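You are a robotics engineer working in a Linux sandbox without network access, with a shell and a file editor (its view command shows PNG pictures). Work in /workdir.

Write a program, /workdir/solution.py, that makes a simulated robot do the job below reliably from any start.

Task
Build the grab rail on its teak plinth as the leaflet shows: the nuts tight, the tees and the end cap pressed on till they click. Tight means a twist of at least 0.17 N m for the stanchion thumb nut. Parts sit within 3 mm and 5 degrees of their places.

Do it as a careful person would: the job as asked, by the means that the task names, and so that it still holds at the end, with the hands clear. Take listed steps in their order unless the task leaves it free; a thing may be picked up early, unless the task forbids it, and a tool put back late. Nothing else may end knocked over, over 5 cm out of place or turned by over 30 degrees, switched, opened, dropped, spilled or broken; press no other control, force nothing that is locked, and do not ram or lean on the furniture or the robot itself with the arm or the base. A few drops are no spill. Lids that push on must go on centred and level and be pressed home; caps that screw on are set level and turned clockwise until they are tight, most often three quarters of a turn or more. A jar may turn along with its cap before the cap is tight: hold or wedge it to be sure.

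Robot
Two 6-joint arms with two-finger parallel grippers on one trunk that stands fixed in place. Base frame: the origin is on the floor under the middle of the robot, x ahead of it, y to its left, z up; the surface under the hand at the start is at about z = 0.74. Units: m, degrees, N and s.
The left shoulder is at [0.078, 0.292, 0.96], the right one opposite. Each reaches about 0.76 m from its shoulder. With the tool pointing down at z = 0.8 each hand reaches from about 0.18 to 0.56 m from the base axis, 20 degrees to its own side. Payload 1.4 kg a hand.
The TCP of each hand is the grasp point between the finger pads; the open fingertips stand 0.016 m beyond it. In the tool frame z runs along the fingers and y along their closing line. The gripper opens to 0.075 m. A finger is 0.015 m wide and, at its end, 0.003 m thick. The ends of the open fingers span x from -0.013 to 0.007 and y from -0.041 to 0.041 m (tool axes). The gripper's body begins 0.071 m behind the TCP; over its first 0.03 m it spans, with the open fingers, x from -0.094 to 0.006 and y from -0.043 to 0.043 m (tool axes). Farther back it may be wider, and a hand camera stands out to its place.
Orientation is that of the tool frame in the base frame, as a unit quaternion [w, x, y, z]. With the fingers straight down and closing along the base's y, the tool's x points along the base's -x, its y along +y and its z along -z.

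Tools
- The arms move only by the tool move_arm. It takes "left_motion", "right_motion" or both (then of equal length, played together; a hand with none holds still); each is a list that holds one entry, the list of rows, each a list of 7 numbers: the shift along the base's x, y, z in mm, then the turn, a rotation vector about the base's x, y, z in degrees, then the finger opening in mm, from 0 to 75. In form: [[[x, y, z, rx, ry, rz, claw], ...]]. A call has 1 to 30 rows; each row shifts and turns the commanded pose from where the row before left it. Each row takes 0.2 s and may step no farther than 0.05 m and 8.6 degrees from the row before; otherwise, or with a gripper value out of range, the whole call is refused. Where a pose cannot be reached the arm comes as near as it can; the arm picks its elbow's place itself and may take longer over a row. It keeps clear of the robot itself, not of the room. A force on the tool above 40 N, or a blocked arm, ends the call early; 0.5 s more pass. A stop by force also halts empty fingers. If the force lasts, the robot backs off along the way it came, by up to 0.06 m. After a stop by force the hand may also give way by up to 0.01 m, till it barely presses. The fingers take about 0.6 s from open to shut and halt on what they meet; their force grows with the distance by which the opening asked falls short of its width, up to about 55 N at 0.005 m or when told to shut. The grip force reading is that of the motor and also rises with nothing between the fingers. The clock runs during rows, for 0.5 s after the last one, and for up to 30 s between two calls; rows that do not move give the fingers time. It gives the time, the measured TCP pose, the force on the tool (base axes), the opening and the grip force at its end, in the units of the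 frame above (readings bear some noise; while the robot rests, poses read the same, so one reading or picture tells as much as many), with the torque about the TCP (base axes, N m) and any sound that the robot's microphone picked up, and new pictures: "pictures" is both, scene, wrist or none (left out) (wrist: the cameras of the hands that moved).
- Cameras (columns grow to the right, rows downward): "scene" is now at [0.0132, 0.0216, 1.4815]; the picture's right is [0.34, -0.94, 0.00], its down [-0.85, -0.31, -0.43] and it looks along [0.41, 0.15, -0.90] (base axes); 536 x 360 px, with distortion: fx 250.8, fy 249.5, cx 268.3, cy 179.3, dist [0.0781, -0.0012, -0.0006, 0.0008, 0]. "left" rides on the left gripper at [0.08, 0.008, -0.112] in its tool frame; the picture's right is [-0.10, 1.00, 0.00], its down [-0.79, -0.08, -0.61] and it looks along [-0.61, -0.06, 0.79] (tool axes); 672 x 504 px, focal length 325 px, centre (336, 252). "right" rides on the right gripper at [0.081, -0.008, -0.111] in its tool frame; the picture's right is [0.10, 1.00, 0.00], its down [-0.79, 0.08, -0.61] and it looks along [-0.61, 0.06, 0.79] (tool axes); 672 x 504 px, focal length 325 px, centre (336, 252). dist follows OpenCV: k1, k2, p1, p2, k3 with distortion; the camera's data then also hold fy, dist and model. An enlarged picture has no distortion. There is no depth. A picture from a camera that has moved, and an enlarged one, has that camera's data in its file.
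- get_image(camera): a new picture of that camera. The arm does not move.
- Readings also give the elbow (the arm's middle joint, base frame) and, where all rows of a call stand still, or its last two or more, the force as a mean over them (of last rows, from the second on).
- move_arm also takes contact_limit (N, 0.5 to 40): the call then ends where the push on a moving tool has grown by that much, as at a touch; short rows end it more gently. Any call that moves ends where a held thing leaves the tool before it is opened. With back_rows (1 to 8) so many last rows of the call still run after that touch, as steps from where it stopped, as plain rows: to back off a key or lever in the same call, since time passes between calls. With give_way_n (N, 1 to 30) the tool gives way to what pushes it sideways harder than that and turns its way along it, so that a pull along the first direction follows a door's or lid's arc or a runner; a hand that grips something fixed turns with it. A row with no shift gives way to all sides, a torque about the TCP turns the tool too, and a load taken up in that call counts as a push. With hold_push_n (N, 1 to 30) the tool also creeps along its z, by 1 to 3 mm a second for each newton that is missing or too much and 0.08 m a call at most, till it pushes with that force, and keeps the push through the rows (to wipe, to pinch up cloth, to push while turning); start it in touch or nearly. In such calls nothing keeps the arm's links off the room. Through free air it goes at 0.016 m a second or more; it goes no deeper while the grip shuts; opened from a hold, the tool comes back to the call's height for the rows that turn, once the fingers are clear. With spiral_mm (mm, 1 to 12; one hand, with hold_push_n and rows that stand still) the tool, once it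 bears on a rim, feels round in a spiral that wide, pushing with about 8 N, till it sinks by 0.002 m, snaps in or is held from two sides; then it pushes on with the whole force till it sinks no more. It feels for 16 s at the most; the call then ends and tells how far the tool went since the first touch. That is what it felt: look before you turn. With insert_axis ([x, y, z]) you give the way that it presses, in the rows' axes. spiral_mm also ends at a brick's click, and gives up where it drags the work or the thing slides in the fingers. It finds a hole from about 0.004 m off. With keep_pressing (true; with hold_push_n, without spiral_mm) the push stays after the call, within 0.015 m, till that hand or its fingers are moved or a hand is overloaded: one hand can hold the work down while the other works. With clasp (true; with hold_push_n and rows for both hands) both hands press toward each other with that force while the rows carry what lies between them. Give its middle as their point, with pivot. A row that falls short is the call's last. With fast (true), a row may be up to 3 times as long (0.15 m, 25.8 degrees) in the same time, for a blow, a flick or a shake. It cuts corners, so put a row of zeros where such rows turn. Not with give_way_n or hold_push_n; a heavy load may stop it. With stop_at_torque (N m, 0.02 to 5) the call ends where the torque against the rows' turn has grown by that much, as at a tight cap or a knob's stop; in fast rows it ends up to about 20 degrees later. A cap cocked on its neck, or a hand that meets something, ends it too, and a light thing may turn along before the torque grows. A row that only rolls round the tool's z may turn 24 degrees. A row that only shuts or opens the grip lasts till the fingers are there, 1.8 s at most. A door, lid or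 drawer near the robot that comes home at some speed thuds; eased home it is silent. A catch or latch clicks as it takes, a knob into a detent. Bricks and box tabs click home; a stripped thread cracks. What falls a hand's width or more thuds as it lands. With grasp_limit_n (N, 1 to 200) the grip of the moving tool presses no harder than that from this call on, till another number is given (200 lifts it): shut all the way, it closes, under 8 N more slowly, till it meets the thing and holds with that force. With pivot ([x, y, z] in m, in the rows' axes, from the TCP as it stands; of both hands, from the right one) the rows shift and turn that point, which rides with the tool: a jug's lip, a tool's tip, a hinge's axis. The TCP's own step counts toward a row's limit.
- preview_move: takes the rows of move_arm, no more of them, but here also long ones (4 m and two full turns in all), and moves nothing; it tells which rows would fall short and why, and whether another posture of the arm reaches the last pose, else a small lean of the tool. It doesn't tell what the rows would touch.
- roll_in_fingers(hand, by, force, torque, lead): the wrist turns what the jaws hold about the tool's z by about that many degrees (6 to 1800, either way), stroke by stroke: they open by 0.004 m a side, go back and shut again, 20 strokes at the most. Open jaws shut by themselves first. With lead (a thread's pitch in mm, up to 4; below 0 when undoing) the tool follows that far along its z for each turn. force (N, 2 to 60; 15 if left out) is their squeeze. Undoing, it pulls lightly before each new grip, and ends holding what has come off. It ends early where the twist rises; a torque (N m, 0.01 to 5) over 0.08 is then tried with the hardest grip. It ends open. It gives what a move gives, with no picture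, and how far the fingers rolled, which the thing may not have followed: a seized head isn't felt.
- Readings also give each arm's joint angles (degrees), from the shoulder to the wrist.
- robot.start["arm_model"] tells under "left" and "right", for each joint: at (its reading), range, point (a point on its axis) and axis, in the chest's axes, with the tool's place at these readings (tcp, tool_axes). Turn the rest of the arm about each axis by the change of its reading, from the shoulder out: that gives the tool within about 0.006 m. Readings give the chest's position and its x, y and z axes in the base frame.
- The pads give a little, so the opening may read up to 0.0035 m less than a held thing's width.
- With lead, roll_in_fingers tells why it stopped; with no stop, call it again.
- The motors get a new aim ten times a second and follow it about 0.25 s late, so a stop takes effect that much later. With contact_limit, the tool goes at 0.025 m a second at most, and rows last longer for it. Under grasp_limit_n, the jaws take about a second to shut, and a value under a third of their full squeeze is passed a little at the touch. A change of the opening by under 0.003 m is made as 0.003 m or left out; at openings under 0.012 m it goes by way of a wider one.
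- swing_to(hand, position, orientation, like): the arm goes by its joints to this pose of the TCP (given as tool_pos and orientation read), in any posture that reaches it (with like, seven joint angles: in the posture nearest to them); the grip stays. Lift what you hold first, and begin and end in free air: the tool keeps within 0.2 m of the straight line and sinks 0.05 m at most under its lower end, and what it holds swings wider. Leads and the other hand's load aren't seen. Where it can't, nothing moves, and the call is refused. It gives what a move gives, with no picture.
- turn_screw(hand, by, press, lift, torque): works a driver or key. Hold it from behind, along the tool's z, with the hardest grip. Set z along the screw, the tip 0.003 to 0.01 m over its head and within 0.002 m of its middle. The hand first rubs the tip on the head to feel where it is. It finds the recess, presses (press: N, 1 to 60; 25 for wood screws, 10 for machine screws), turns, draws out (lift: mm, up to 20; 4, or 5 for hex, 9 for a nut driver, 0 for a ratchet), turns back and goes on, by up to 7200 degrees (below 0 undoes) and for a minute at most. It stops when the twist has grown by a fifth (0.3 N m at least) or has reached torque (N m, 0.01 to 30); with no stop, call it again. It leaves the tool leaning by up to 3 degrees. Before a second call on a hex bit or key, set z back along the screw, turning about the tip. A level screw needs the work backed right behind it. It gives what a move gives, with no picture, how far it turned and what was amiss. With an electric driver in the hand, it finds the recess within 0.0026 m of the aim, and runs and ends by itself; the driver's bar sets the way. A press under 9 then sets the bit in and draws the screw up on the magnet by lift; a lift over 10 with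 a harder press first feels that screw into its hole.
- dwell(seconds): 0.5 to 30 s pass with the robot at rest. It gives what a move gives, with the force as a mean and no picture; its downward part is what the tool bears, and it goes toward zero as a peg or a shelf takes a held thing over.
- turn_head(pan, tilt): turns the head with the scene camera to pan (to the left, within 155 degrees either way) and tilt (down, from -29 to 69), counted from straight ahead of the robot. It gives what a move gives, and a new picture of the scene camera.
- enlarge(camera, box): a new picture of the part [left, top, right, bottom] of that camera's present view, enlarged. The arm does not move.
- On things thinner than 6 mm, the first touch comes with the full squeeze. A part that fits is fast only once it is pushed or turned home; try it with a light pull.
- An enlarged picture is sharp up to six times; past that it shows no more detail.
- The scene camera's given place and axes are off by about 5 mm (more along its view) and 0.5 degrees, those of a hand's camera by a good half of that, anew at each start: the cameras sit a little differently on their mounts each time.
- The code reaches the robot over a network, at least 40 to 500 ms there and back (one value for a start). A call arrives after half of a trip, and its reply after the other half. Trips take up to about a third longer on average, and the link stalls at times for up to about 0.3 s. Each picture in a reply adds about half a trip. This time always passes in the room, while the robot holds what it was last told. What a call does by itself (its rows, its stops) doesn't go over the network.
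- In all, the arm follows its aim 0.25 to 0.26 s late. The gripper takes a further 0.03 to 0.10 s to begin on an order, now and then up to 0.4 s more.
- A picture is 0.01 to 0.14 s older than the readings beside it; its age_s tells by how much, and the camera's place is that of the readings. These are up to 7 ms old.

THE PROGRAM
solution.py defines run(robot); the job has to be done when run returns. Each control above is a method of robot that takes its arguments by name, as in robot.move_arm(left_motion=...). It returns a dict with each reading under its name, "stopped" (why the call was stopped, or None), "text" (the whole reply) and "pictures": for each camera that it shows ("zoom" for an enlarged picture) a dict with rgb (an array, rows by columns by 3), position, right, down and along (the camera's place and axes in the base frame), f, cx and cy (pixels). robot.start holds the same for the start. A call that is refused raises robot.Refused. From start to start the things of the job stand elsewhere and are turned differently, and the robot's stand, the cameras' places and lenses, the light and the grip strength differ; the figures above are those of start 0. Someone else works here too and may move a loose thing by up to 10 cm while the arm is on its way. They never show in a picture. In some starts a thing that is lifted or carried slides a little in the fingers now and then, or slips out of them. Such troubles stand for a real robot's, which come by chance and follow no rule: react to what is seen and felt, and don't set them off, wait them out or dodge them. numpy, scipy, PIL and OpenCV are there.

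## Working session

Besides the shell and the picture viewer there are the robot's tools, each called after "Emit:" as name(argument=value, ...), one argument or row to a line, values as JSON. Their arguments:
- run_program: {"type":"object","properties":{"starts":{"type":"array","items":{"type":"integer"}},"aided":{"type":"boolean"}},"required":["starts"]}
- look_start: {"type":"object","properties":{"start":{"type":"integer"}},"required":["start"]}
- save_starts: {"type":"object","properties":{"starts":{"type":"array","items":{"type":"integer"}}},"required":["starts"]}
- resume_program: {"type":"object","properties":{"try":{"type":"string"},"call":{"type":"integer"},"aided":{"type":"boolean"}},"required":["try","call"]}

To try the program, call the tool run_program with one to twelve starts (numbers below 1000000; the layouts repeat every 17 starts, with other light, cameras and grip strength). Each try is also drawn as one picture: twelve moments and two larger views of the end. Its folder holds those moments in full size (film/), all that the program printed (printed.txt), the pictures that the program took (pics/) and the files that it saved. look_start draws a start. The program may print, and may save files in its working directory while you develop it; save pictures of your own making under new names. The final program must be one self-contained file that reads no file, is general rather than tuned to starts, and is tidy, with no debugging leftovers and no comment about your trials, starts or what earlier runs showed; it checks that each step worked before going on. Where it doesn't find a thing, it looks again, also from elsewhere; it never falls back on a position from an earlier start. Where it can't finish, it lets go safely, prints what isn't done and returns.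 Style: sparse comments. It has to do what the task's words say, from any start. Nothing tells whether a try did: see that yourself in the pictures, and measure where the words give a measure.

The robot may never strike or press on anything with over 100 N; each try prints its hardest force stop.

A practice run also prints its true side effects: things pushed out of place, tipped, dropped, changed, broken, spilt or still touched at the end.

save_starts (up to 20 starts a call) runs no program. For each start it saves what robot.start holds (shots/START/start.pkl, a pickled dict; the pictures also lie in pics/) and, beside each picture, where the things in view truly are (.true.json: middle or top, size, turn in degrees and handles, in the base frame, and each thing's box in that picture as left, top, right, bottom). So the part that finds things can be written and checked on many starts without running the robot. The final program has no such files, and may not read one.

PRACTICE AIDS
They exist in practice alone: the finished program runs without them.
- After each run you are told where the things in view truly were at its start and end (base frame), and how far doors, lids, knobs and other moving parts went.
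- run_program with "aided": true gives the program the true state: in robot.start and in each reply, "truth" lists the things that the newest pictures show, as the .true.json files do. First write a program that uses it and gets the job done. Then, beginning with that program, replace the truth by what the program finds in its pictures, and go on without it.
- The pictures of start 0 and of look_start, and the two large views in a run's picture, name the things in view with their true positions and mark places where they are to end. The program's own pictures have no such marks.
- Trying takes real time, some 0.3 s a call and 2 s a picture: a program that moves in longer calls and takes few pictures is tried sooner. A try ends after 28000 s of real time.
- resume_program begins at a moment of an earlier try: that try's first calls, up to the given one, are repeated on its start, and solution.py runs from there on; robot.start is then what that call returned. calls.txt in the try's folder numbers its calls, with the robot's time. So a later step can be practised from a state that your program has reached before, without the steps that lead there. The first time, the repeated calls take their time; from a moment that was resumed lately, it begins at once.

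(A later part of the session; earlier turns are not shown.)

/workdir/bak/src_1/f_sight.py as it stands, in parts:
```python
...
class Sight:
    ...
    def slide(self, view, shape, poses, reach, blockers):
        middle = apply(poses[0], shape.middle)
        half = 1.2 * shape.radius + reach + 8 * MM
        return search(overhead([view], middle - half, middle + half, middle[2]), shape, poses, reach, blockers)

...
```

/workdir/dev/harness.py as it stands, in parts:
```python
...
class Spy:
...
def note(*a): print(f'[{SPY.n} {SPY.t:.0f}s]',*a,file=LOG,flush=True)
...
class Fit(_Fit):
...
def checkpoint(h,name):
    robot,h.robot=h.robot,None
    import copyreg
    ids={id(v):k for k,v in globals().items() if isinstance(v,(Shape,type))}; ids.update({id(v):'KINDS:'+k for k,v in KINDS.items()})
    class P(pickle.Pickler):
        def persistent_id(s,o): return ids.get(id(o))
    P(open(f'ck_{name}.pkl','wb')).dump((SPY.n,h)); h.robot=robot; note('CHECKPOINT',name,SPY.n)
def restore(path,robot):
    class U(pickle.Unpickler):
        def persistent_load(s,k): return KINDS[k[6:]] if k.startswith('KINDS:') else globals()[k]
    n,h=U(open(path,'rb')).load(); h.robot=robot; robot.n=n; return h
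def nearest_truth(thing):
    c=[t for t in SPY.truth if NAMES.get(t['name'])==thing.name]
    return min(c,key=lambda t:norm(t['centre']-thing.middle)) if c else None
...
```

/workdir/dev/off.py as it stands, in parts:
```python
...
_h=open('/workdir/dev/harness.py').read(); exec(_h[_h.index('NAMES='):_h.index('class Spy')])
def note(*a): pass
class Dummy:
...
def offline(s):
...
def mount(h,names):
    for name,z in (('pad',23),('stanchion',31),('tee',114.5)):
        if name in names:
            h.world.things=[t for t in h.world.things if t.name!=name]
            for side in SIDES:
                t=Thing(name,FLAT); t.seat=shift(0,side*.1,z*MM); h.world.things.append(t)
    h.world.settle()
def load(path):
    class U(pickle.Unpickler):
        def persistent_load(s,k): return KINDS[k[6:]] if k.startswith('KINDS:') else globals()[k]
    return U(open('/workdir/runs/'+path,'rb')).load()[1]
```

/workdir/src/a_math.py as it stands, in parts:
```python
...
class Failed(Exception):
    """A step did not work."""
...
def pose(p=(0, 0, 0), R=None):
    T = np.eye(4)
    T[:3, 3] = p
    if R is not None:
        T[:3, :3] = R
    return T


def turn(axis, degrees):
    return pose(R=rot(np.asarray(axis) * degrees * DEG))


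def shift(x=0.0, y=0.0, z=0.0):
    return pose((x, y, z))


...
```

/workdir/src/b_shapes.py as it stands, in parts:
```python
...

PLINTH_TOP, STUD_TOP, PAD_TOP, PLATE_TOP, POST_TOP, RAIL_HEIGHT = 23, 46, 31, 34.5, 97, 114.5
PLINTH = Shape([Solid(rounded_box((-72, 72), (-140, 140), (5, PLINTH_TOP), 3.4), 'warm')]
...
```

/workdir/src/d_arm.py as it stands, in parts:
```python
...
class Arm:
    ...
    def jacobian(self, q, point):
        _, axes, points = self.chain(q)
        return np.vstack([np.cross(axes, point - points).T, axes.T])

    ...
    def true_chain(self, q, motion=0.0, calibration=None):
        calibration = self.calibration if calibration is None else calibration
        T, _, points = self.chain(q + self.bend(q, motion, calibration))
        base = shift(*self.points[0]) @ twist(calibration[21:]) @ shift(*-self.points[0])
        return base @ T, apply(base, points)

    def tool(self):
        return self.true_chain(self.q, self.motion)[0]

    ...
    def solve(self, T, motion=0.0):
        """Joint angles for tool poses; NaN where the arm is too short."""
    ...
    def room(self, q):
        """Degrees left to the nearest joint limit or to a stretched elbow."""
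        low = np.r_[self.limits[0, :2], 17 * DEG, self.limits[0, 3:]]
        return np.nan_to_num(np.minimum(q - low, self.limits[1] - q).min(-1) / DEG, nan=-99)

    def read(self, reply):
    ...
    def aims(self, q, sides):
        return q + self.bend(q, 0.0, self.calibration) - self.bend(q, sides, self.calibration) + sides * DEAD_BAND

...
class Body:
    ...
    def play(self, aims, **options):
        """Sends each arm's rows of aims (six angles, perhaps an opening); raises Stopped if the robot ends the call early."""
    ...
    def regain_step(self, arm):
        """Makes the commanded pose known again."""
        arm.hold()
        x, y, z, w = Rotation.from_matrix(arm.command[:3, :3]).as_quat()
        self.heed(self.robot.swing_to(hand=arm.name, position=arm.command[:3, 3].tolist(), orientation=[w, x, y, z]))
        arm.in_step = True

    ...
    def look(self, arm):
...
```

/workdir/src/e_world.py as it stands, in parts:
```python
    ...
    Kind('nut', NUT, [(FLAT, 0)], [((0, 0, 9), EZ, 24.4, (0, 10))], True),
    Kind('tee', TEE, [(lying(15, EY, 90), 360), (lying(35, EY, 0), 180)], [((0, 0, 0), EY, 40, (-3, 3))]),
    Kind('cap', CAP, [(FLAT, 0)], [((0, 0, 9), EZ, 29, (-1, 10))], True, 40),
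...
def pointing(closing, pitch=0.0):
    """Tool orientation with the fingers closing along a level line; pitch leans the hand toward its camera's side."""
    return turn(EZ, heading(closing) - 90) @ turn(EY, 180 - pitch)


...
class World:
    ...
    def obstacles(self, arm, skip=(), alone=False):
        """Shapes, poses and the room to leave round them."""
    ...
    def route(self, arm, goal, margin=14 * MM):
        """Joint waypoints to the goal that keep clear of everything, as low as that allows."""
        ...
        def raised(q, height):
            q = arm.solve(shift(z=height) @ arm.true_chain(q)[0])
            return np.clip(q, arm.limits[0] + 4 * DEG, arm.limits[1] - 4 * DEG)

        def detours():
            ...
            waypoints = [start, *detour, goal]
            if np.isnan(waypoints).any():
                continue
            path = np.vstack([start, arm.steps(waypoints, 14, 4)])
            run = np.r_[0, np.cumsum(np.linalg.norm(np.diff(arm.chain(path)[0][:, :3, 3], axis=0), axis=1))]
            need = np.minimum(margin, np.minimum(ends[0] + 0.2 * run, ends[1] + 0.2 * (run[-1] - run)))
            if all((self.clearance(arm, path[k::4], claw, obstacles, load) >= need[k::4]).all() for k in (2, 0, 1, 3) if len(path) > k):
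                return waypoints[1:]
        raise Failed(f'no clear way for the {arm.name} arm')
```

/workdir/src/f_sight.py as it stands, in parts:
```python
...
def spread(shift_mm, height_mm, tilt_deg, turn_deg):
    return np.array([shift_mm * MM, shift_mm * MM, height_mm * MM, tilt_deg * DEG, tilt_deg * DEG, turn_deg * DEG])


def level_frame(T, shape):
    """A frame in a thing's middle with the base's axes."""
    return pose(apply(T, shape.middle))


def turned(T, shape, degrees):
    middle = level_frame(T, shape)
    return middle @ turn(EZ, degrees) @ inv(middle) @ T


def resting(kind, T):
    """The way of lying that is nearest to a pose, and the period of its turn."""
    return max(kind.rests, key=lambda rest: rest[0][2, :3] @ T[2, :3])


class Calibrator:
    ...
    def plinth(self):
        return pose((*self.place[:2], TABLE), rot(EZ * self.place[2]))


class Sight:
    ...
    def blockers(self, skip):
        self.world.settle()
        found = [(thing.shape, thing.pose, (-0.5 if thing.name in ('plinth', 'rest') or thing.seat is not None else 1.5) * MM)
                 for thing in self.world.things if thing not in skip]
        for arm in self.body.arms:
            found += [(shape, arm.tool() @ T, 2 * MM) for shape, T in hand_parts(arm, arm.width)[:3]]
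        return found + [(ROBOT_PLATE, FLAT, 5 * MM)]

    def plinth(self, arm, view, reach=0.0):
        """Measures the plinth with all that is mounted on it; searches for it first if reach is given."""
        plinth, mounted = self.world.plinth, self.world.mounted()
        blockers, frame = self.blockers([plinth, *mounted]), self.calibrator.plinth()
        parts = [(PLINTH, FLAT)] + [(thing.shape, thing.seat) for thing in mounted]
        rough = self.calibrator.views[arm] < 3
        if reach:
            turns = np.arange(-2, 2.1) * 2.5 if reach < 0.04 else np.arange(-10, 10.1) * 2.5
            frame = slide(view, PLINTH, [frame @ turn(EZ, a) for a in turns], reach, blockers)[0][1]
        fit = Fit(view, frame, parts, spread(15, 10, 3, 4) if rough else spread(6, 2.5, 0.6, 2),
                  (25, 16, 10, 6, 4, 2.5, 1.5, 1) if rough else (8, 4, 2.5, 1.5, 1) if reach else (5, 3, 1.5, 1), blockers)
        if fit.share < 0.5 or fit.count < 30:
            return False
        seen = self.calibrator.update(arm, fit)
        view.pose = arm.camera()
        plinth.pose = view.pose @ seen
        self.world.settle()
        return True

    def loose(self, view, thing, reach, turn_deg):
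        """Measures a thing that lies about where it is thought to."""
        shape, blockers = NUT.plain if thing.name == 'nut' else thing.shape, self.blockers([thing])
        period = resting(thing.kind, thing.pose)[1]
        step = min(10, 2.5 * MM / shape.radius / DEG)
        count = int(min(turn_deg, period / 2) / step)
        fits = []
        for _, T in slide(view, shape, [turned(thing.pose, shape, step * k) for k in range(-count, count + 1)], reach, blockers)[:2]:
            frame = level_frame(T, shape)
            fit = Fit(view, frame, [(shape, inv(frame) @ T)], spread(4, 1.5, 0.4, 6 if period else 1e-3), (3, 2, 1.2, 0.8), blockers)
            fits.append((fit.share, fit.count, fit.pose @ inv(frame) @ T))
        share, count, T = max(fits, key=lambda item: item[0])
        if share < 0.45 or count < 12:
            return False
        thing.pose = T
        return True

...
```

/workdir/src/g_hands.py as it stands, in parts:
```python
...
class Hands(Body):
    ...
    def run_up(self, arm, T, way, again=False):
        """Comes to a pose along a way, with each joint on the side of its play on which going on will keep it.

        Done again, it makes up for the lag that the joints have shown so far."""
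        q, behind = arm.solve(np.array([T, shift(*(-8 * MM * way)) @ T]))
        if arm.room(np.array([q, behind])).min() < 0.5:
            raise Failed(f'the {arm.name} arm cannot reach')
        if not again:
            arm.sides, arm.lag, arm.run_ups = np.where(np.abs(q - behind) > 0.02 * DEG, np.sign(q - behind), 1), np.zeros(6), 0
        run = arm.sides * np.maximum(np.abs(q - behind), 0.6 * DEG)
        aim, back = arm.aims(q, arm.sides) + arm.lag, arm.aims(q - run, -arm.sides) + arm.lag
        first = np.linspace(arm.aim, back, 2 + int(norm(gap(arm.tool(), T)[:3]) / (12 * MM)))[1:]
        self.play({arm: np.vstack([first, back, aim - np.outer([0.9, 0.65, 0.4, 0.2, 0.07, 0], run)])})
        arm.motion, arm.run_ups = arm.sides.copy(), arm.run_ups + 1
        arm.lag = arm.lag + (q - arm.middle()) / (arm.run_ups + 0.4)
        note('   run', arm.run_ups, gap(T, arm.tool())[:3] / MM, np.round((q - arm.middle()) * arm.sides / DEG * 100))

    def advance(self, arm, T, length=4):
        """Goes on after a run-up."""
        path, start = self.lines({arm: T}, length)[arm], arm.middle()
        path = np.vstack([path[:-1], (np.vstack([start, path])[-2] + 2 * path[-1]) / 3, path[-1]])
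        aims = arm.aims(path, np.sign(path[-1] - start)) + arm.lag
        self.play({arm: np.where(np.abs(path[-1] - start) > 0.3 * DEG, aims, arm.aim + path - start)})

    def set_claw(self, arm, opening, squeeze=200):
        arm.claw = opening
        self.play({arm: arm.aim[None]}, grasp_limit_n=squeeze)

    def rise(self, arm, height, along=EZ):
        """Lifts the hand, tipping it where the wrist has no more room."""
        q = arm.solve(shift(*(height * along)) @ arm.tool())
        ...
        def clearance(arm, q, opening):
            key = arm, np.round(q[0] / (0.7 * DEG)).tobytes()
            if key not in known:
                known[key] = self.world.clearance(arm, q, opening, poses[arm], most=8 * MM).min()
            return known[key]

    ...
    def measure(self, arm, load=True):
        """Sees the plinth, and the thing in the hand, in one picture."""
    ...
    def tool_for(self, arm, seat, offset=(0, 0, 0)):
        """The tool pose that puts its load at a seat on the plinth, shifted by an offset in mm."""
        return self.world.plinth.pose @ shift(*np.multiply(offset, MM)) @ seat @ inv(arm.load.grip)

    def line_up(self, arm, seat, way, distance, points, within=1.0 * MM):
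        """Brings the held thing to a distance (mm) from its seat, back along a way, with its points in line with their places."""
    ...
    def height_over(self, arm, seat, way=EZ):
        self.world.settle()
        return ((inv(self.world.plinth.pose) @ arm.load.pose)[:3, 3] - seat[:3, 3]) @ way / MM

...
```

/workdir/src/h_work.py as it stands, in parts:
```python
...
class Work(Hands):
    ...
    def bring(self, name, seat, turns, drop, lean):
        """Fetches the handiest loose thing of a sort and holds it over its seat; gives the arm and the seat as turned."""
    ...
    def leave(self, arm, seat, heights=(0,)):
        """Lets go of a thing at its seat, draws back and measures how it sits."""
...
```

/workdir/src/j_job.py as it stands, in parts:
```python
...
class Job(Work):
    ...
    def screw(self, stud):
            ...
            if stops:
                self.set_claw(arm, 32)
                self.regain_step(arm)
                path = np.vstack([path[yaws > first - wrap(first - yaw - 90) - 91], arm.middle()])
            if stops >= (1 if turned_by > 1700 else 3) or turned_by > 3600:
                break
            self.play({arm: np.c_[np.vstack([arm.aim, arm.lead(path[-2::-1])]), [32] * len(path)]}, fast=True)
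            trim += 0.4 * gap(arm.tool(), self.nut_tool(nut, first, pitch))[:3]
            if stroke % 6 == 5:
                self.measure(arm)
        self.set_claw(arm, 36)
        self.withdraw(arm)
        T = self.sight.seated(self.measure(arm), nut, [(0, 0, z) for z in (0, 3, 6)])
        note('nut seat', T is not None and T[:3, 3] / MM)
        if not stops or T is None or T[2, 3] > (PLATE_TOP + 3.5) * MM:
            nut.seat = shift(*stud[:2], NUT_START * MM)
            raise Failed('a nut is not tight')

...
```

View /workdir/pics/m.png

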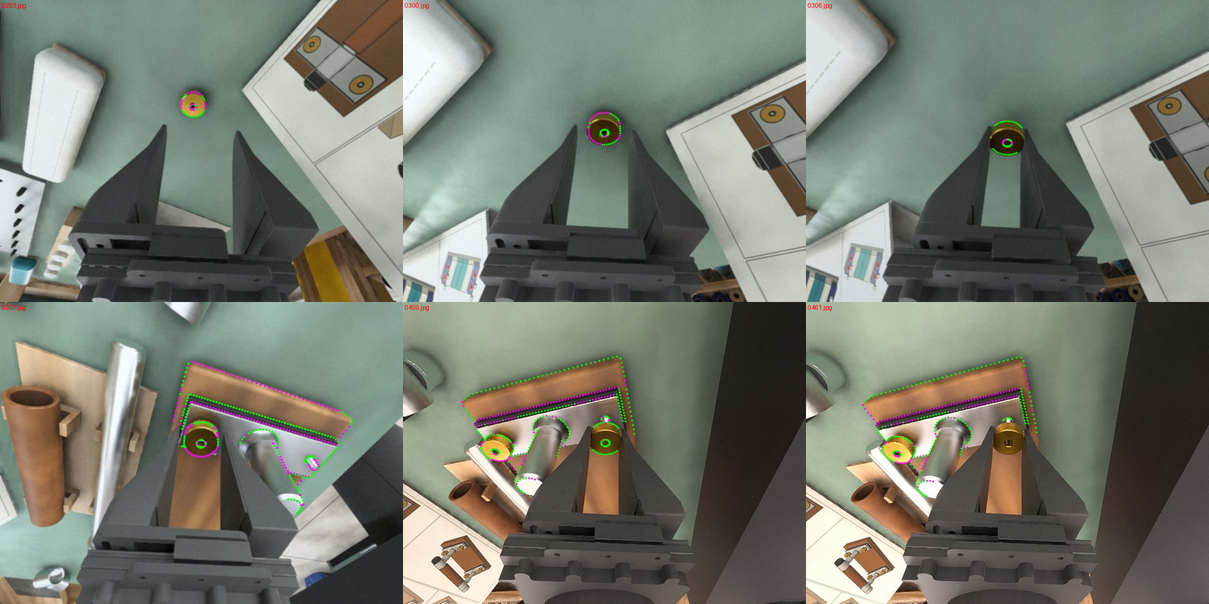

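```bash
cd /workdir && python3 - <<'EOF'
p='src/e_world.py'; s=open(p).read()
s=s.replace('''            q = arm.solve(shift(z=height) @ arm.true_chain(q)[0])
            return np.clip(q, arm.limits[0] + 4 * DEG, arm.limits[1] - 4 * DEG)
''','''            up = arm.solve(shift(z=height) @ arm.true_chain(q)[0])
            return np.clip(up if up[2] > 20 * DEG else q - np.eye(6)[1] * height / 0.6, arm.limits[0] + 4 * DEG, arm.limits[1] - 4 * DEG)
''')
s=s.replace('''        raise Failed(f'no clear way for the {arm.name} arm')''','''        if margin > 6 * MM:
            return self.route(arm, goal, 5 * MM)
        raise Failed(f'no clear way for the {arm.name} arm')''')
s=s.replace("[((0, 0, 0), EY, 40, (-3, 3))]),","[((0, 0, 0), EY, 40, (-3, 3)), ((0, 0, -10), EZ, 50, (-3, 3))]),")
open(p,'w').write(s)
p='src/f_sight.py'; s=open(p).read()
s=s.replace("if fit.share < 0.5 or fit.count < 30:","if fit.share < (0.42 if fit.count > 120 else 0.5) or fit.count < 30:")
a=s.index("        shape, blockers = NUT.plain if"); b=s.index("        thing.pose = T\n")
s=s[:a]+'''        blockers, period = self.blockers([thing]), resting(thing.kind, thing.pose)[1]
        step = min(10, 2.5 * MM / thing.shape.radius / DEG)
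        count = int(min(turn_deg, period / 2) / step)
        poses, fits = [turned(thing.pose, thing.shape, step * k) for k in range(-count, count + 1)], []
        for shape in (NUT, NUT.plain) if thing.name == 'nut' else (thing.shape,):
            for _, T in slide(view, shape, poses, reach, blockers)[:2]:
                frame = level_frame(T, shape)
                fit = Fit(view, frame, [(shape, inv(frame) @ T)], spread(4, 1.5, 0.4, 6 if period else 1e-3), (3, 2, 1.2, 0.8), blockers)
                fits.append((fit.share, fit.count, fit.pose @ inv(frame) @ T))
        share, count, T = max(fits, key=lambda item: item[0])
        if share < 0.4 or count < 12:
            return False
'''+s[b:]
open(p,'w').write(s)
p='src/g_hands.py'; s=open(p).read()
s=s.replace('''        note('   run', arm.run_ups,''','''        lag_log(arm, 0)
        note('   run', arm.run_ups,''')
s=s.replace('''aims, arm.aim + path - start)})
''','''aims, arm.aim + path - start)})

    def strain(self, arm, T, force):
        """The aims at which the arm's soft joints press with a force, and without a twist, where the tool stands at T."""
        q = arm.solve(T)
        give = arm.jacobian(q, T[:3, 3])[:3].T @ force / STIFFNESS
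        return arm.aims(q, np.clip(give / DEAD_BAND, -1, 1)) + give
''')
open(p,'w').write(s)
p='src/j_job.py'; s=open(p).read()
s=s.replace('''            if stroke % 6 == 5:
                self.measure(arm)''','''            if stroke % 6 == 5:
                self.sight.plinth(arm, self.look(arm))''')
open(p,'w').write(s)
EOF
cat >> dev/harness.py <<'EOF'
LAG=open('lag.txt','w')
def lag_log(arm,k): print(arm.name[0],arm.load.name if arm.load else '-',arm.run_ups,*np.round(np.r_[arm.q/DEG,arm.sides,(arm.aim-arm.q)/DEG],3),file=LAG,flush=True)
def boot(robot,pattern):
    global SPY
    SPY=robot=Spy(robot); s=os.getcwd().split('start')[-1]
    return restore('/workdir/runs/'+pattern%s,robot)
def rel_truth(h,thing):
    t=nearest_truth(thing); P=nearest_truth(h.world.plinth)
    return t and P and ((np.array(t['centre'])-P['centre'])/MM,t['yaw'],t.get('tilt'))
EOF
sed -i 's/^def note(\*a): pass/def note(*a): pass\ndef lag_log(*a): pass/' dev/off.py
cat > solution.py <<'EOF'
import glob,traceback
for _f in sorted(glob.glob('/workdir/src/*.py'))+['/workdir/dev/harness.py']: exec(compile(open(_f).read(),_f,'exec'))
def run(robot):
    h=boot(robot,'035_start%s/ck_nuts.pkl')
    for side in SIDES:
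        seat=shift(0,side*.1,RAIL_HEIGHT*MM)
        arm,seat=h.bring('tee',seat,(0,180),17.5,12)
        checkpoint(h,f'over{side}')
        h.line_up(arm,seat,EZ,22,box((0,),(0,),(-35,)))
        for z in (14,10,6,2):
            h.advance(arm,h.tool_for(arm,seat,(0,0,z)),2); h.measure(arm,load=False)
            note('Z',z,'%.1f'%h.height_over(arm,seat),arm.force,rel_truth(h,arm.load))
        T=h.tool_for(arm,seat)
        for f in (4,8,12,16,20,25,30,35):
            try: h.play({arm:np.linspace(arm.aim,h.strain(arm,T,-EZ*f),5)[[1,2,3,4,4,4]]})
            except Stopped as e: note('STOP',e); break
            v=h.look(arm)
            note('F',f,gap(T,arm.tool())/UNITS,arm.force,arm.torque,rel_truth(h,arm.load),h.heard)
            if 'click' in h.heard: break
        h.heard=''
        h.play({arm:np.linspace(arm.aim,arm.solve(T),6)[1:]})
        if not arm.in_step: h.regain_step(arm)
        t=arm.load; h.leave(arm,seat,(0,4,8)); note(rel_truth(h,t))
    checkpoint(h,'tees')
EOF
```

```text
(no output)
```

Emit:
resume_program(
  try="035_start1",
  call=488,
  aided=true,
)

```text
start 1: the program ran to its end; ended at 1345 s after 141 calls; force stops 0; side effects: none; picture: runs/036_start1/film.png
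truly, at the start (base frame, m): teak plinth middle [0.355, 0.025, 0.763], turned -90.0 degrees; stanchion pad middle [0.345, 0.222, 0.744], turned -91.0 degrees; rail stanchion middle [0.341, 0.292, 0.773], turned -84.0 degrees; stanchion pad middle [0.324, -0.204, 0.744], turned -103.0 degrees; rail stanchion middle [0.338, -0.282, 0.773], turned -93.0 degrees; leather grip middle [0.532, 0.015, 0.769], turned 176.0 degrees; grab rail tube middle [0.475, 0.027, 0.764], turned 176.0 degrees; tee fitting middle [0.57, 0.338, 0.755], turned 41.0 degrees; tee fitting middle [0.445, -0.162, 0.755], turned -105.0 degrees; stanchion thumb nut middle [0.445, 0.344, 0.747], turned -58.0 degrees; stanchion thumb nut middle [0.653, 0.214, 0.747], turned -174.0 degrees; stanchion thumb nut middle [0.565, -0.311, 0.747], turned 158.0 degrees; stanchion thumb nut middle [0.548, -0.124, 0.747], turned -65.0 degrees; rail end cap middle [0.442, -0.264, 0.753], turned 65.0 degrees; tube rest middle [0.504, 0.017, 0.755], turned -94.0 degrees; teal vinyl pleat middle [0.29, -0.418, 0.756], turned 0.0 degrees
truly, at the end (base frame, m): teak plinth middle [0.355, 0.025, 0.763], turned -90.0 degrees; stanchion pad middle [0.354, 0.125, 0.767], turned -90.0 degrees; rail stanchion middle [0.354, 0.125, 0.804], turned -90.0 degrees; stanchion pad middle [0.354, -0.074, 0.767], turned -90.0 degrees; rail stanchion middle [0.354, -0.074, 0.804], turned -90.0 degrees; leather grip middle [0.532, 0.015, 0.769], turned 176.0 degrees; grab rail tube middle [0.475, 0.027, 0.764], turned 176.0 degrees; tee fitting middle [0.354, 0.125, 0.842], turned 90.0 degrees; tee fitting middle [0.355, -0.073, 0.842], turned 91.0 degrees; stanchion thumb nut middle [0.405, 0.125, 0.782], turned -111.0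 degrees; stanchion thumb nut middle [0.305, 0.125, 0.782], turned 137.0 degrees; stanchion thumb nut middle [0.405, -0.075, 0.782], turned -137.0 degrees; stanchion thumb nut middle [0.305, -0.075, 0.782], turned -77.0 degrees; rail end cap middle [0.442, -0.264, 0.753], turned 65.0 degrees; tube rest middle [0.504, 0.017, 0.755], turned -94.0 degrees; grab rail leaflet middle [0.693, -0.063, 0.873], turned -90.0 degrees
```

```bash
cd /workdir; grep -v "   " runs/036_start1/notes.txt | cut -c1-190; tail -3 runs/036_start1/calls.txt; grep TRUTH runs/036_start1/notes.txt | head -8
```

```text
[497 1124s] pick tee [1.5 1.6 3.6] [-4.6 -1.6  1.1] [-5.3 64.7 54.3 50.1 96.6 34.9]
[513 1154s] pick tee [-1.9  1.4 -0.1] [-2.1 -0.4  1.5] [ 10.6  62.2  72.2  44.1 120.3 -90.8]
[536 1194s] CHECKPOINT over1 536
[538 1198s] line_up 0 [-0.7  0.9 14.7] [ 0.2 -1.8 -0.6]
[540 1201s] line_up 1 [-1.1 -0.5 21.2] [-0.3 -0.2  0.3]
[542 1204s] Z 14 14.0 [0.6 0.3 0.7] (array([-1., 99., 96.]), 89.0, 1)
[544 1206s] Z 10 11.0 [ 1.  -0.3  0.8] (array([-1., 99., 93.]), 89.0, 1)
[546 1208s] Z 6 8.9 [ 1.3 -0.9  4.1] (array([ -1., 100.,  91.]), 89.0, 1)
[548 1211s] Z 2 8.1 [-2.4  0.3  3.3] (array([ -1., 100.,  91.]), 90.0, 1)
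[552 1216s] F 8 [-0.3  0.3  1.3  0.  -0.2 -0. ] [-2.1  0.7  9.5] [0. 0. 0.] (array([ -1., 100.,  85.]), 90.0, 1) 
[554 1219s] F 12 [-0.3  0.4  0.1  0.1 -0.2 -0. ] [-0.3 -0.9 13.3] [ 0.1  0.1 -0. ] (array([ -1., 100.,  84.]), 90.0, 1) 
[556 1222s] F 16 [-0.3  0.2 -0.9  0.1 -0.1 -0. ] [ 0.8  0.  17.2] [ 0.1  0.1 -0. ] (array([ -1., 100.,  83.]), 90.0, 1) 
[557 1224s] REPLY move_arm heard: snap
[558 1224s] F 20 [-0.5  0.1 -5.3  0.3  0.2 -0.1] [-0.6  0.1 18.1] [-0.1 -0.1  0. ] (array([  0., 100.,  79.]), 90.0, 1) heard: snap
[562 1230s] F 30 [-2.6  1.3 -8.3  0.6  0.6 -0. ] [-0.2  0.1 26. ] [-0.1 -0.1 -0. ] (array([  0., 100.,  79.]), 90.0, 1) heard: snap
[568 1238s] LEFT tee [-0.3 -0.4 -1.8  0.4 -0.7 -0.8]
[568 1238s] (array([  0., 100.,  79.]), 90.0, 1)
[577 1259s] pick tee [0.3 0.4 1.2] [-1.9 -0.9  1.7] [ 27.2  30.3 129.5 -13.5 112.3  33.5]
[592 1292s] pick tee [1.  0.7 2. ] [-1.  -0.2  2.1] [ 16.3  55.9  67.5  53.7  81.4 -85.6]
[597 1301s] CHECKPOINT over-1 597
[599 1304s] line_up 0 [-1.5 -0.2 20.2] [ 0.4 -0.3 -0.3]
[603 1310s] Z 14 15.0 [ 1.2 -0.1  1.2] (array([  0., -98.,  99.]), 90.0, 2)
[605 1313s] Z 10 12.3 [ 0.9 -0.7  0.8] (array([  0., -98.,  96.]), 90.0, 2)
[607 1315s] Z 6 9.4 [1.9 0.8 1.8] (array([  0., -98.,  92.]), 91.0, 2)
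[609 1318s] Z 2 8.0 [1.2 1.4 5.7] (array([  0., -98.,  91.]), 91.0, 2)
[611 1321s] F 4 [ 0.6 -1.2  1.6 -0.4  0.2 -0.1] [0.2 0.2 7.1] [-0.1 -0.  -0. ] (array([  0., -98.,  85.]), 91.0, 2) 
[613 1323s] F 8 [ 0.6 -1.5  0.6 -0.5  0.2  0. ] [-2.  -0.7 10.1] [-0.  -0.1 -0. ] (array([  0., -98.,  85.]), 91.0, 2) 
[615 1326s] F 12 [ 0.7 -1.9 -1.1 -0.5  0.3  0.2] [-2.4 -2.8 13.2] [-0.1 -0.1 -0. ] (array([  0., -98.,  84.]), 91.0, 2) 
[617 1329s] F 16 [ 0.4 -1.7 -2.  -0.6  0.3  0.3] [-0.8 -0.7 16.5] [-0.1 -0.1  0. ] (array([  0., -98.,  83.]), 91.0, 2) 
[618 1331s] REPLY move_arm heard: snap
[619 1331s] F 20 [ 0.5 -2.  -6.2 -0.9  0.7  0.4] [-1.  -0.8 18.4] [ 0.  -0.2 -0.1] (array([  0., -98.,  79.]), 91.0, 2) heard: snap
[623 1336s] F 30 [-1.4 -3.4 -9.  -1.2  1.1  0.4] [-0.1  0.1 26.6] [ 0.1 -0.3 -0.1] (array([  0., -98.,  79.]), 91.0, 2) heard: snap
[629 1344s] LEFT tee [ 0.5  0.5 -1.5 -0.4  0.2  1.2]
[629 1344s] (array([  0., -98.,  79.]), 91.0, 2)
[629 1344s] CHECKPOINT tees 629
627 1342.6 s move_arm
628 1344.3 s move_arm
629 1344.6 s get_image
[536 1194s]    TRUTH left tee rel [ 0.3  0.2 -2.6] plinth [-8.7  1.2  2.9] yaw 1
[538 1198s]    TRUTH left tee rel [ 1.9 -0.3 -4.1] plinth [-8.7  1.9  2.2] yaw 0
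[540 1201s]    TRUTH left tee rel [ 0.7  0.1 -3.5] plinth [-8.8  1.9  2.4] yaw -1
[542 1204s]    TRUTH left tee rel [ 0.6 -0.1 -2.7] plinth [-8.6  2.1  2.3] yaw -0
[544 1206s]    TRUTH left tee rel [ 0.6  0.6 -2.9] plinth [-8.4  2.3  2.7] yaw -0
[546 1208s]    TRUTH left tee rel [ 0.7 -0.1 -2.9] plinth [-8.2  2.6  2.6] yaw -0
[548 1211s]    TRUTH left tee rel [ 0.9  0.1 -3.7] plinth [-8.   2.9  2.2] yaw -0
[597 1301s]    TRUTH right tee rel [ 0.9 -1.5 -4.3] plinth [-9.5  2.7  4.9] yaw 1
```

```bash
cd /workdir && sed -i 's/23, 46, 31, 34.5, 97, 114.5/23, 46, 31, 34.5, 97, 112.2/' src/b_shapes.py; ls start0 start0/pics runs/036_start1 | head -40; python3 -c "
import json,glob
d=json.load(open(glob.glob('/workdir/shots/0/pics/*scene*.true.json')[0])); print(d.keys())
for t in d['things']:
    if t['name'] in('leather grip','grab rail tube','rail end cap','teak plinth'): print(t)
print({k:v for k,v in d.items() if k!='things'})"
```

```text
runs/036_start1:
calls.txt
ck_over-1.pkl
ck_over1.pkl
ck_tees.pkl
film
film.png
fits
lag.txt
notes.txt
pics
printed.txt
solution.py

start0:
pics

start0/pics:
000_left.json
000_left.png
000_right.json
000_right.png
000_scene.json
000_scene.png
dict_keys(['time_s', 'things'])
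{'name': 'teak plinth', 'centre': [0.344, 0.137, 0.763], 'size': [0.28, 0.144, 0.046], 'yaw': -93.0, 'tilt': 0, 'foot_top_z': [0.74, 0.786], 'box': [222, 147, 320, 216]}
{'name': 'leather grip', 'centre': [0.535, 0.136, 0.769], 'size': [0.032, 0.032, 0.152], 'yaw': 174.0, 'tilt': 90, 'foot_top_z': [0.752, 0.786], 'box': [277, 123, 312, 144]}
{'name': 'grab rail tube', 'centre': [0.478, 0.151, 0.764], 'size': [0.029, 0.029, 0.285], 'yaw': 174.0, 'tilt': 90, 'foot_top_z': [0.748, 0.78], 'box': [259, 133, 319, 163]}
{'name': 'rail end cap', 'centre': [0.501, -0.187, 0.753], 'size': [0.029, 0.029, 0.026], 'yaw': 152.0, 'tilt': 0, 'foot_top_z': [0.74, 0.765], 'box': [376, 165, 388, 175]}
{'time_s': 0.0}
```

View /workdir/runs/036_start1/film.png

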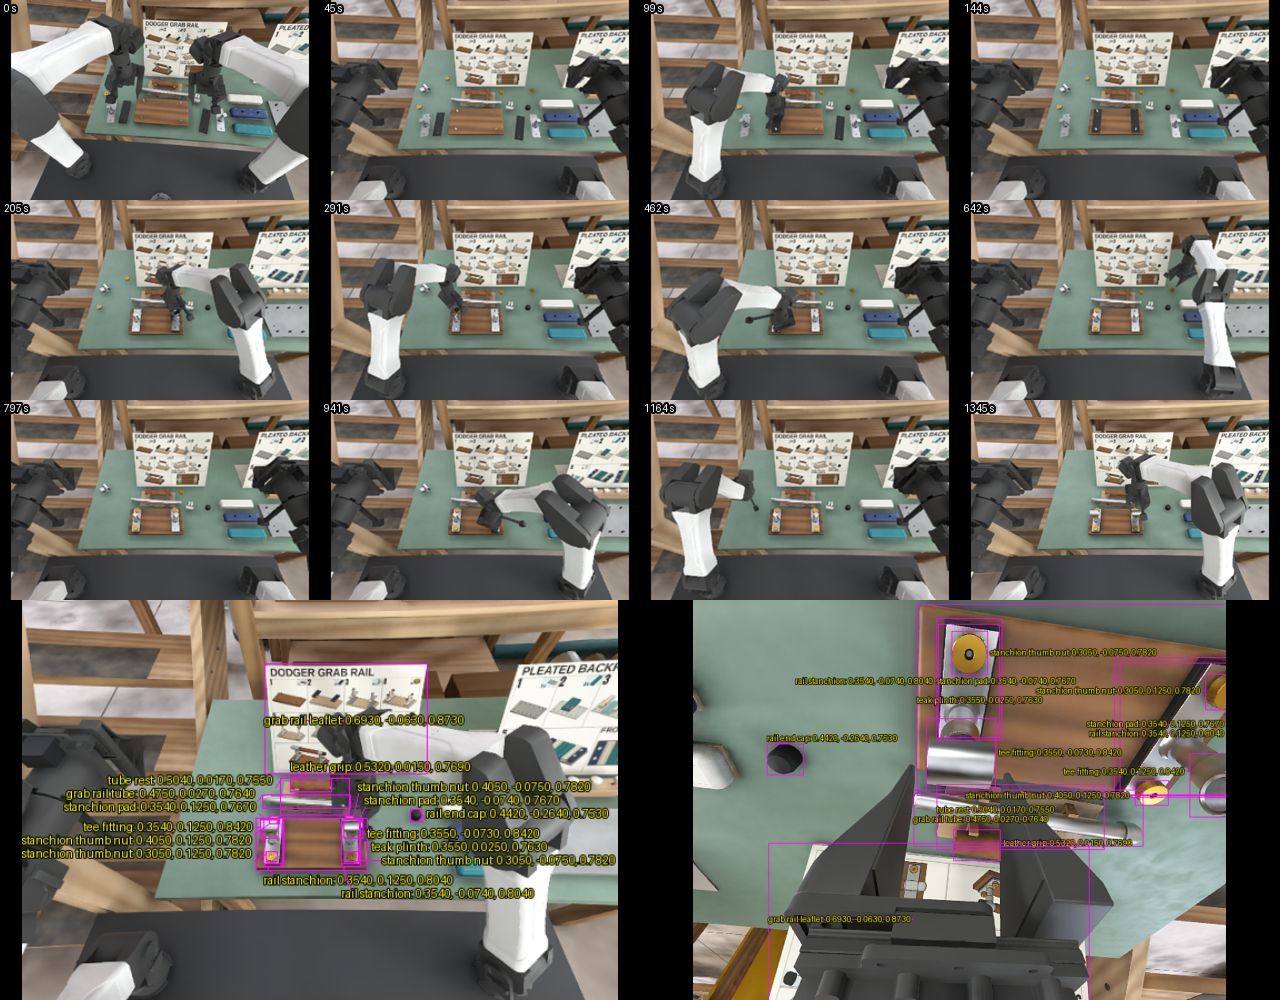

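```bash
cd /workdir && cat >> dev/off.py <<'EOF'
def built(s,names=('pad','stanchion','tee')):
    h=offline(s); h.__class__=Job; w=h.world
    if w.plinth.pose[0,3]<.29:
        dx=min(.298,w.all('rest')[0].pose[0,3]-.052-.072+.03)-w.plinth.pose[0,3]; w.plinth.pose=pose((w.plinth.pose[0,3]+dx,w.plinth.pose[1,3],TABLE))
        for n in('rest','tube','grip'): w.all(n)[0].pose[0,3]+=.02
    w.all('leaflet')[0].pose=pose((w.corner[0]+.47,w.plinth.pose[1,3]+.0,TABLE))
    w.things=[t for t in w.things if t.name!='nut']
    mount(h,names); return h
EOF
sed -i "s/('tee',114.5)/('tee',RAIL_HEIGHT)/" dev/off.py
cat > /tmp/t8.py <<'EOF'
exec(open('/workdir/dev/off.py').read())
for s in range(17):
    h=built(s); w=h.world; P=w.plinth.pose; tube,grip=w.all('tube')[0],w.all('grip')[0]
    o=f'{s:2d} P({P[0,3]*1e3:.0f},{P[1,3]*1e3:.0f}) c({w.corner[0]*1e3:.0f},{w.corner[1]*1e3:.0f})'
    def ev(arm,T,claw,skip):
        q=arm.solve(T); r=arm.room(q)
        return '%3.0f/%-3.0f'%(r,w.clearance(arm,q,claw,w.obstacles(arm,skip,alone=True))[0]/MM) if r>0 else '  ---  '
    for pitch in (10,25):
        G=turn(EZ,-90)@pointing(EY,pitch)
        o+=f' |p{pitch} pick'+ev(h.left,tube.pose@shift(0,-.12,0)@G@shift(.002,0,-.007),37,[tube])+' in'+ev(h.left,P@shift(0,.272,.112)@G,22,[tube])
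    o+=' |S2 L45'+''.join(ev(h.left,P@shift(0,y,.112)@turn(EZ,-90)@pointing(EY,45)@shift(0,0,-.01),40,[tube]) for y in(.28,.13))
    o+=' R0'+''.join(ev(h.left,P@shift(0,y,.112)@turn(EZ,90)@pointing(EY,0)@shift(0,0,-.005),40,[tube]) for y in(.28,.13))
    o+=' R-30'+''.join(ev(h.left,P@shift(0,y,.112)@turn(EZ,90)@pointing(EY,-30)@shift(0,0,-.01),40,[tube]) for y in(.28,.13))
    print(o)
print()
for s in range(17):
    h=built(s); w=h.world; P=w.plinth.pose; tube,grip=w.all('tube')[0],w.all('grip')[0]; o=f'{s:2d}'
    for yaw,pitch in ((90,0),(90,20),(90,35),(-90,0),(-90,-20),(-90,-35)):
        G=shift(0,-.025,0)@turn(EZ,yaw)@pointing(EY,pitch)@shift(.002,0,-.005)
        o+=f' |{yaw},{pitch}'+ev(h.right,grip.pose@G,47,[tube,grip])+ev(h.right,P@shift(0,0,.112)@G,40,[grip])
    o+=' cap'+''.join(ev(h.right,P@shift(0,-.13,.112)@turn(EZ,yaw)@pointing(EY,p)@shift(0,0,-.01),40,[tube]) for yaw,p in((-90,-40),(90,45)))
    print(o)
EOF
python3 /tmp/t8.py
```

```text
 0 P(344,137) c(220,495) |p10 pick 42/8   in  7/30  |p25 pick 38/6   in  ---   |S2 L45  ---    8/5   R0 38/-1  33/5   R-30 17/-29 37/5  
 1 P(355,25) c(220,395) |p10 pick 33/8   in 31/30  |p25 pick 47/6   in 22/30  |S2 L45  3/-28 42/5   R0 37/11   9/5   R-30 34/-47 24/5  
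 2 P(298,108) c(120,495) |p10 pick 53/8   in 12/30  |p25 pick 55/6   in  1/30  |S2 L45  ---   17/5   R0 42/28  24/5   R-30 25/-12 41/5  
 3 P(331,89) c(220,445) |p10 pick 39/8   in 13/30  |p25 pick 53/6   in  3/16  |S2 L45  ---   16/5   R0 39/-1  27/5   R-30 22/-38 41/5  
 4 P(298,114) c(120,495) |p10 pick 50/8   in 11/30  |p25 pick 45/6   in  ---   |S2 L45  ---   15/5   R0 41/22  25/5   R-30 24/-12 41/5  
 5 P(417,147) c(270,495) |p10 pick 33/7   in 10/30  |p25 pick 39/6   in  2/6   |S2 L45  ---   10/5   R0 31/-11 33/5   R-30  9/-38 31/5  
 6 P(298,66) c(170,445) |p10 pick 47/8   in 22/30  |p25 pick 45/6   in 10/30  |S2 L45  ---   32/5   R0 42/20  14/5   R-30 30/-47 34/5  
 7 P(429,27) c(320,395) |p10 pick  ---   in 23/30  |p25 pick  ---   in 16/30  |S2 L45  0/-29 29/5   R0 31/11  21/5   R-30 18/-40 33/5  
 8 P(319,79) c(170,445) |p10 pick 47/8   in 20/30  |p25 pick 56/6   in  9/25  |S2 L45  ---   27/5   R0 42/7   18/5   R-30 28/-32 37/5  
 9 P(298,73) c(120,445) |p10 pick 52/8   in 21/30  |p25 pick 58/6   in  9/30  |S2 L45  ---   29/5   R0 42/13  15/5   R-30 29/-23 36/5  
10 P(394,134) c(270,495) |p10 pick 29/7   in 12/30  |p25 pick 38/6   in  3/19  |S2 L45  ---   13/5   R0 35/2   30/5   R-30 15/-36 35/5  
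11 P(293,118) c(120,495) |p10 pick 60/-8  in 10/30  |p25 pick 52/-8  in  ---   |S2 L45  ---   14/5   R0 41/18  26/5   R-30 24/-14 41/5  
12 P(381,47) c(270,395) |p10 pick 29/8   in 28/30  |p25 pick 39/6   in 19/10  |S2 L45  1/-49 37/5   R0 40/-11 13/5   R-30 30/-64 28/5  
13 P(297,94) c(220,340) |p10 pick 59/-8  in 16/-47 |p25 pick 54/-8  in  4/-75 |S2 L45  ---   22/-13 R0 42/-67 20/5   R-30 27/-34 39/-37
14 P(353,140) c(220,495) |p10 pick 41/8   in 10/30  |p25 pick 44/6   in  0/11  |S2 L45  ---   12/5   R0 39/-4  30/5   R-30 20/-40 39/5  
15 P(410,136) c(270,495) |p10 pick 28/7   in 16/30  |p25 pick 36/6   in  8/18  |S2 L45  ---   20/5   R0 36/1   26/5   R-30 19/-51 39/5  
16 P(323,-28) c(220,345) |p10 pick 25/8   in 45/29  |p25 pick 44/6   in 38/24  |S2 L45 18/-37 39/5   R0 24/10   ---   R-30 42/-56  6/5  

 0 |90,0  ---    ---   |90,20  ---   39/30  |90,35  ---   64/23  |-90,0  ---    ---   |-90,-20  ---    ---   |-90,-35  ---    ---   cap  ---   54/5  
 1 |90,0  ---   24/30  |90,20 14/7   47/30  |90,35 42/7   61/23  |-90,0  ---    ---   |-90,-20  0/0    ---   |-90,-35  1/-2   ---   cap 16/5   46/5  
 2 |90,0  ---   16/30  |90,20 15/-1  47/30  |90,35 46/-3  68/23  |-90,0  ---    ---   |-90,-20  ---    ---   |-90,-35  ---    ---   cap  ---   44/5  
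 3 |90,0  ---   15/30  |90,20  ---   48/30  |90,35 22/7   69/23  |-90,0  ---    ---   |-90,-20  1/0    ---   |-90,-35  1/-3   ---   cap  ---   42/5  
 4 |90,0  ---   14/30  |90,20  ---   46/30  |90,35 30/-12 68/23  |-90,0  ---    ---   |-90,-20  ---    ---   |-90,-35  ---    ---   cap  ---   44/5  
 5 |90,0  ---    ---   |90,20  ---    2/30  |90,35  ---   48/23  |-90,0  ---    ---   |-90,-20  ---    ---   |-90,-35  ---    ---   cap  ---   52/5  
 6 |90,0  ---   24/30  |90,20  ---   50/30  |90,35 30/7   62/23  |-90,0  ---    ---   |-90,-20  ---    ---   |-90,-35  ---    ---   cap  2/5   40/5  
 7 |90,0  ---    9/30  |90,20  ---   40/30  |90,35  ---   60/23  |-90,0  ---    ---   |-90,-20  ---    ---   |-90,-35  ---    ---   cap  8/5   48/5  
 8 |90,0  ---   20/30  |90,20 14/10  48/30  |90,35 44/7   65/23  |-90,0  ---    ---   |-90,-20  ---    ---   |-90,-35  ---    ---   cap  1/5   45/5  
 9 |90,0  ---   23/30  |90,20 36/1   50/30  |90,35 57/0   63/23  |-90,0  ---    ---   |-90,-20  ---    ---   |-90,-35  ---    ---   cap  0/5   40/5  
10 |90,0  ---    ---   |90,20  ---   30/30  |90,35  ---   56/23  |-90,0  ---    ---   |-90,-20  ---    ---   |-90,-35  ---    ---   cap  ---   52/5  
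11 |90,0  ---   13/30  |90,20  ---   46/30  |90,35 31/8   68/23  |-90,0  ---    ---   |-90,-20  ---    ---   |-90,-35  ---    ---   cap  ---   44/5  
12 |90,0  ---   17/30  |90,20  ---   42/30  |90,35  ---   60/23  |-90,0  ---    ---   |-90,-20  ---    ---   |-90,-35  ---    ---   cap 14/5   46/5  
13 |90,0  ---   19/30  |90,20  ---   48/30  |90,35 30/7   67/23  |-90,0  ---    ---   |-90,-20  ---    ---   |-90,-35  ---    ---   cap  ---   42/5  
14 |90,0  ---    ---   |90,20  ---   36/30  |90,35  ---   60/23  |-90,0  ---    ---   |-90,-20  ---    ---   |-90,-35  ---    ---   cap  ---   52/5  
15 |90,0  ---    ---   |90,20  ---   17/30  |90,35  ---   48/23  |-90,0  ---    ---   |-90,-20  ---    ---   |-90,-35  ---    ---   cap  3/5   48/5  
16 |90,0  ---   33/30  |90,20 42/10  51/30  |90,35 58/8   54/23  |-90,0  ---    ---   |-90,-20  1/-0   1/8   |-90,-35  3/-3   4/-2  cap 33/5   38/5  
```

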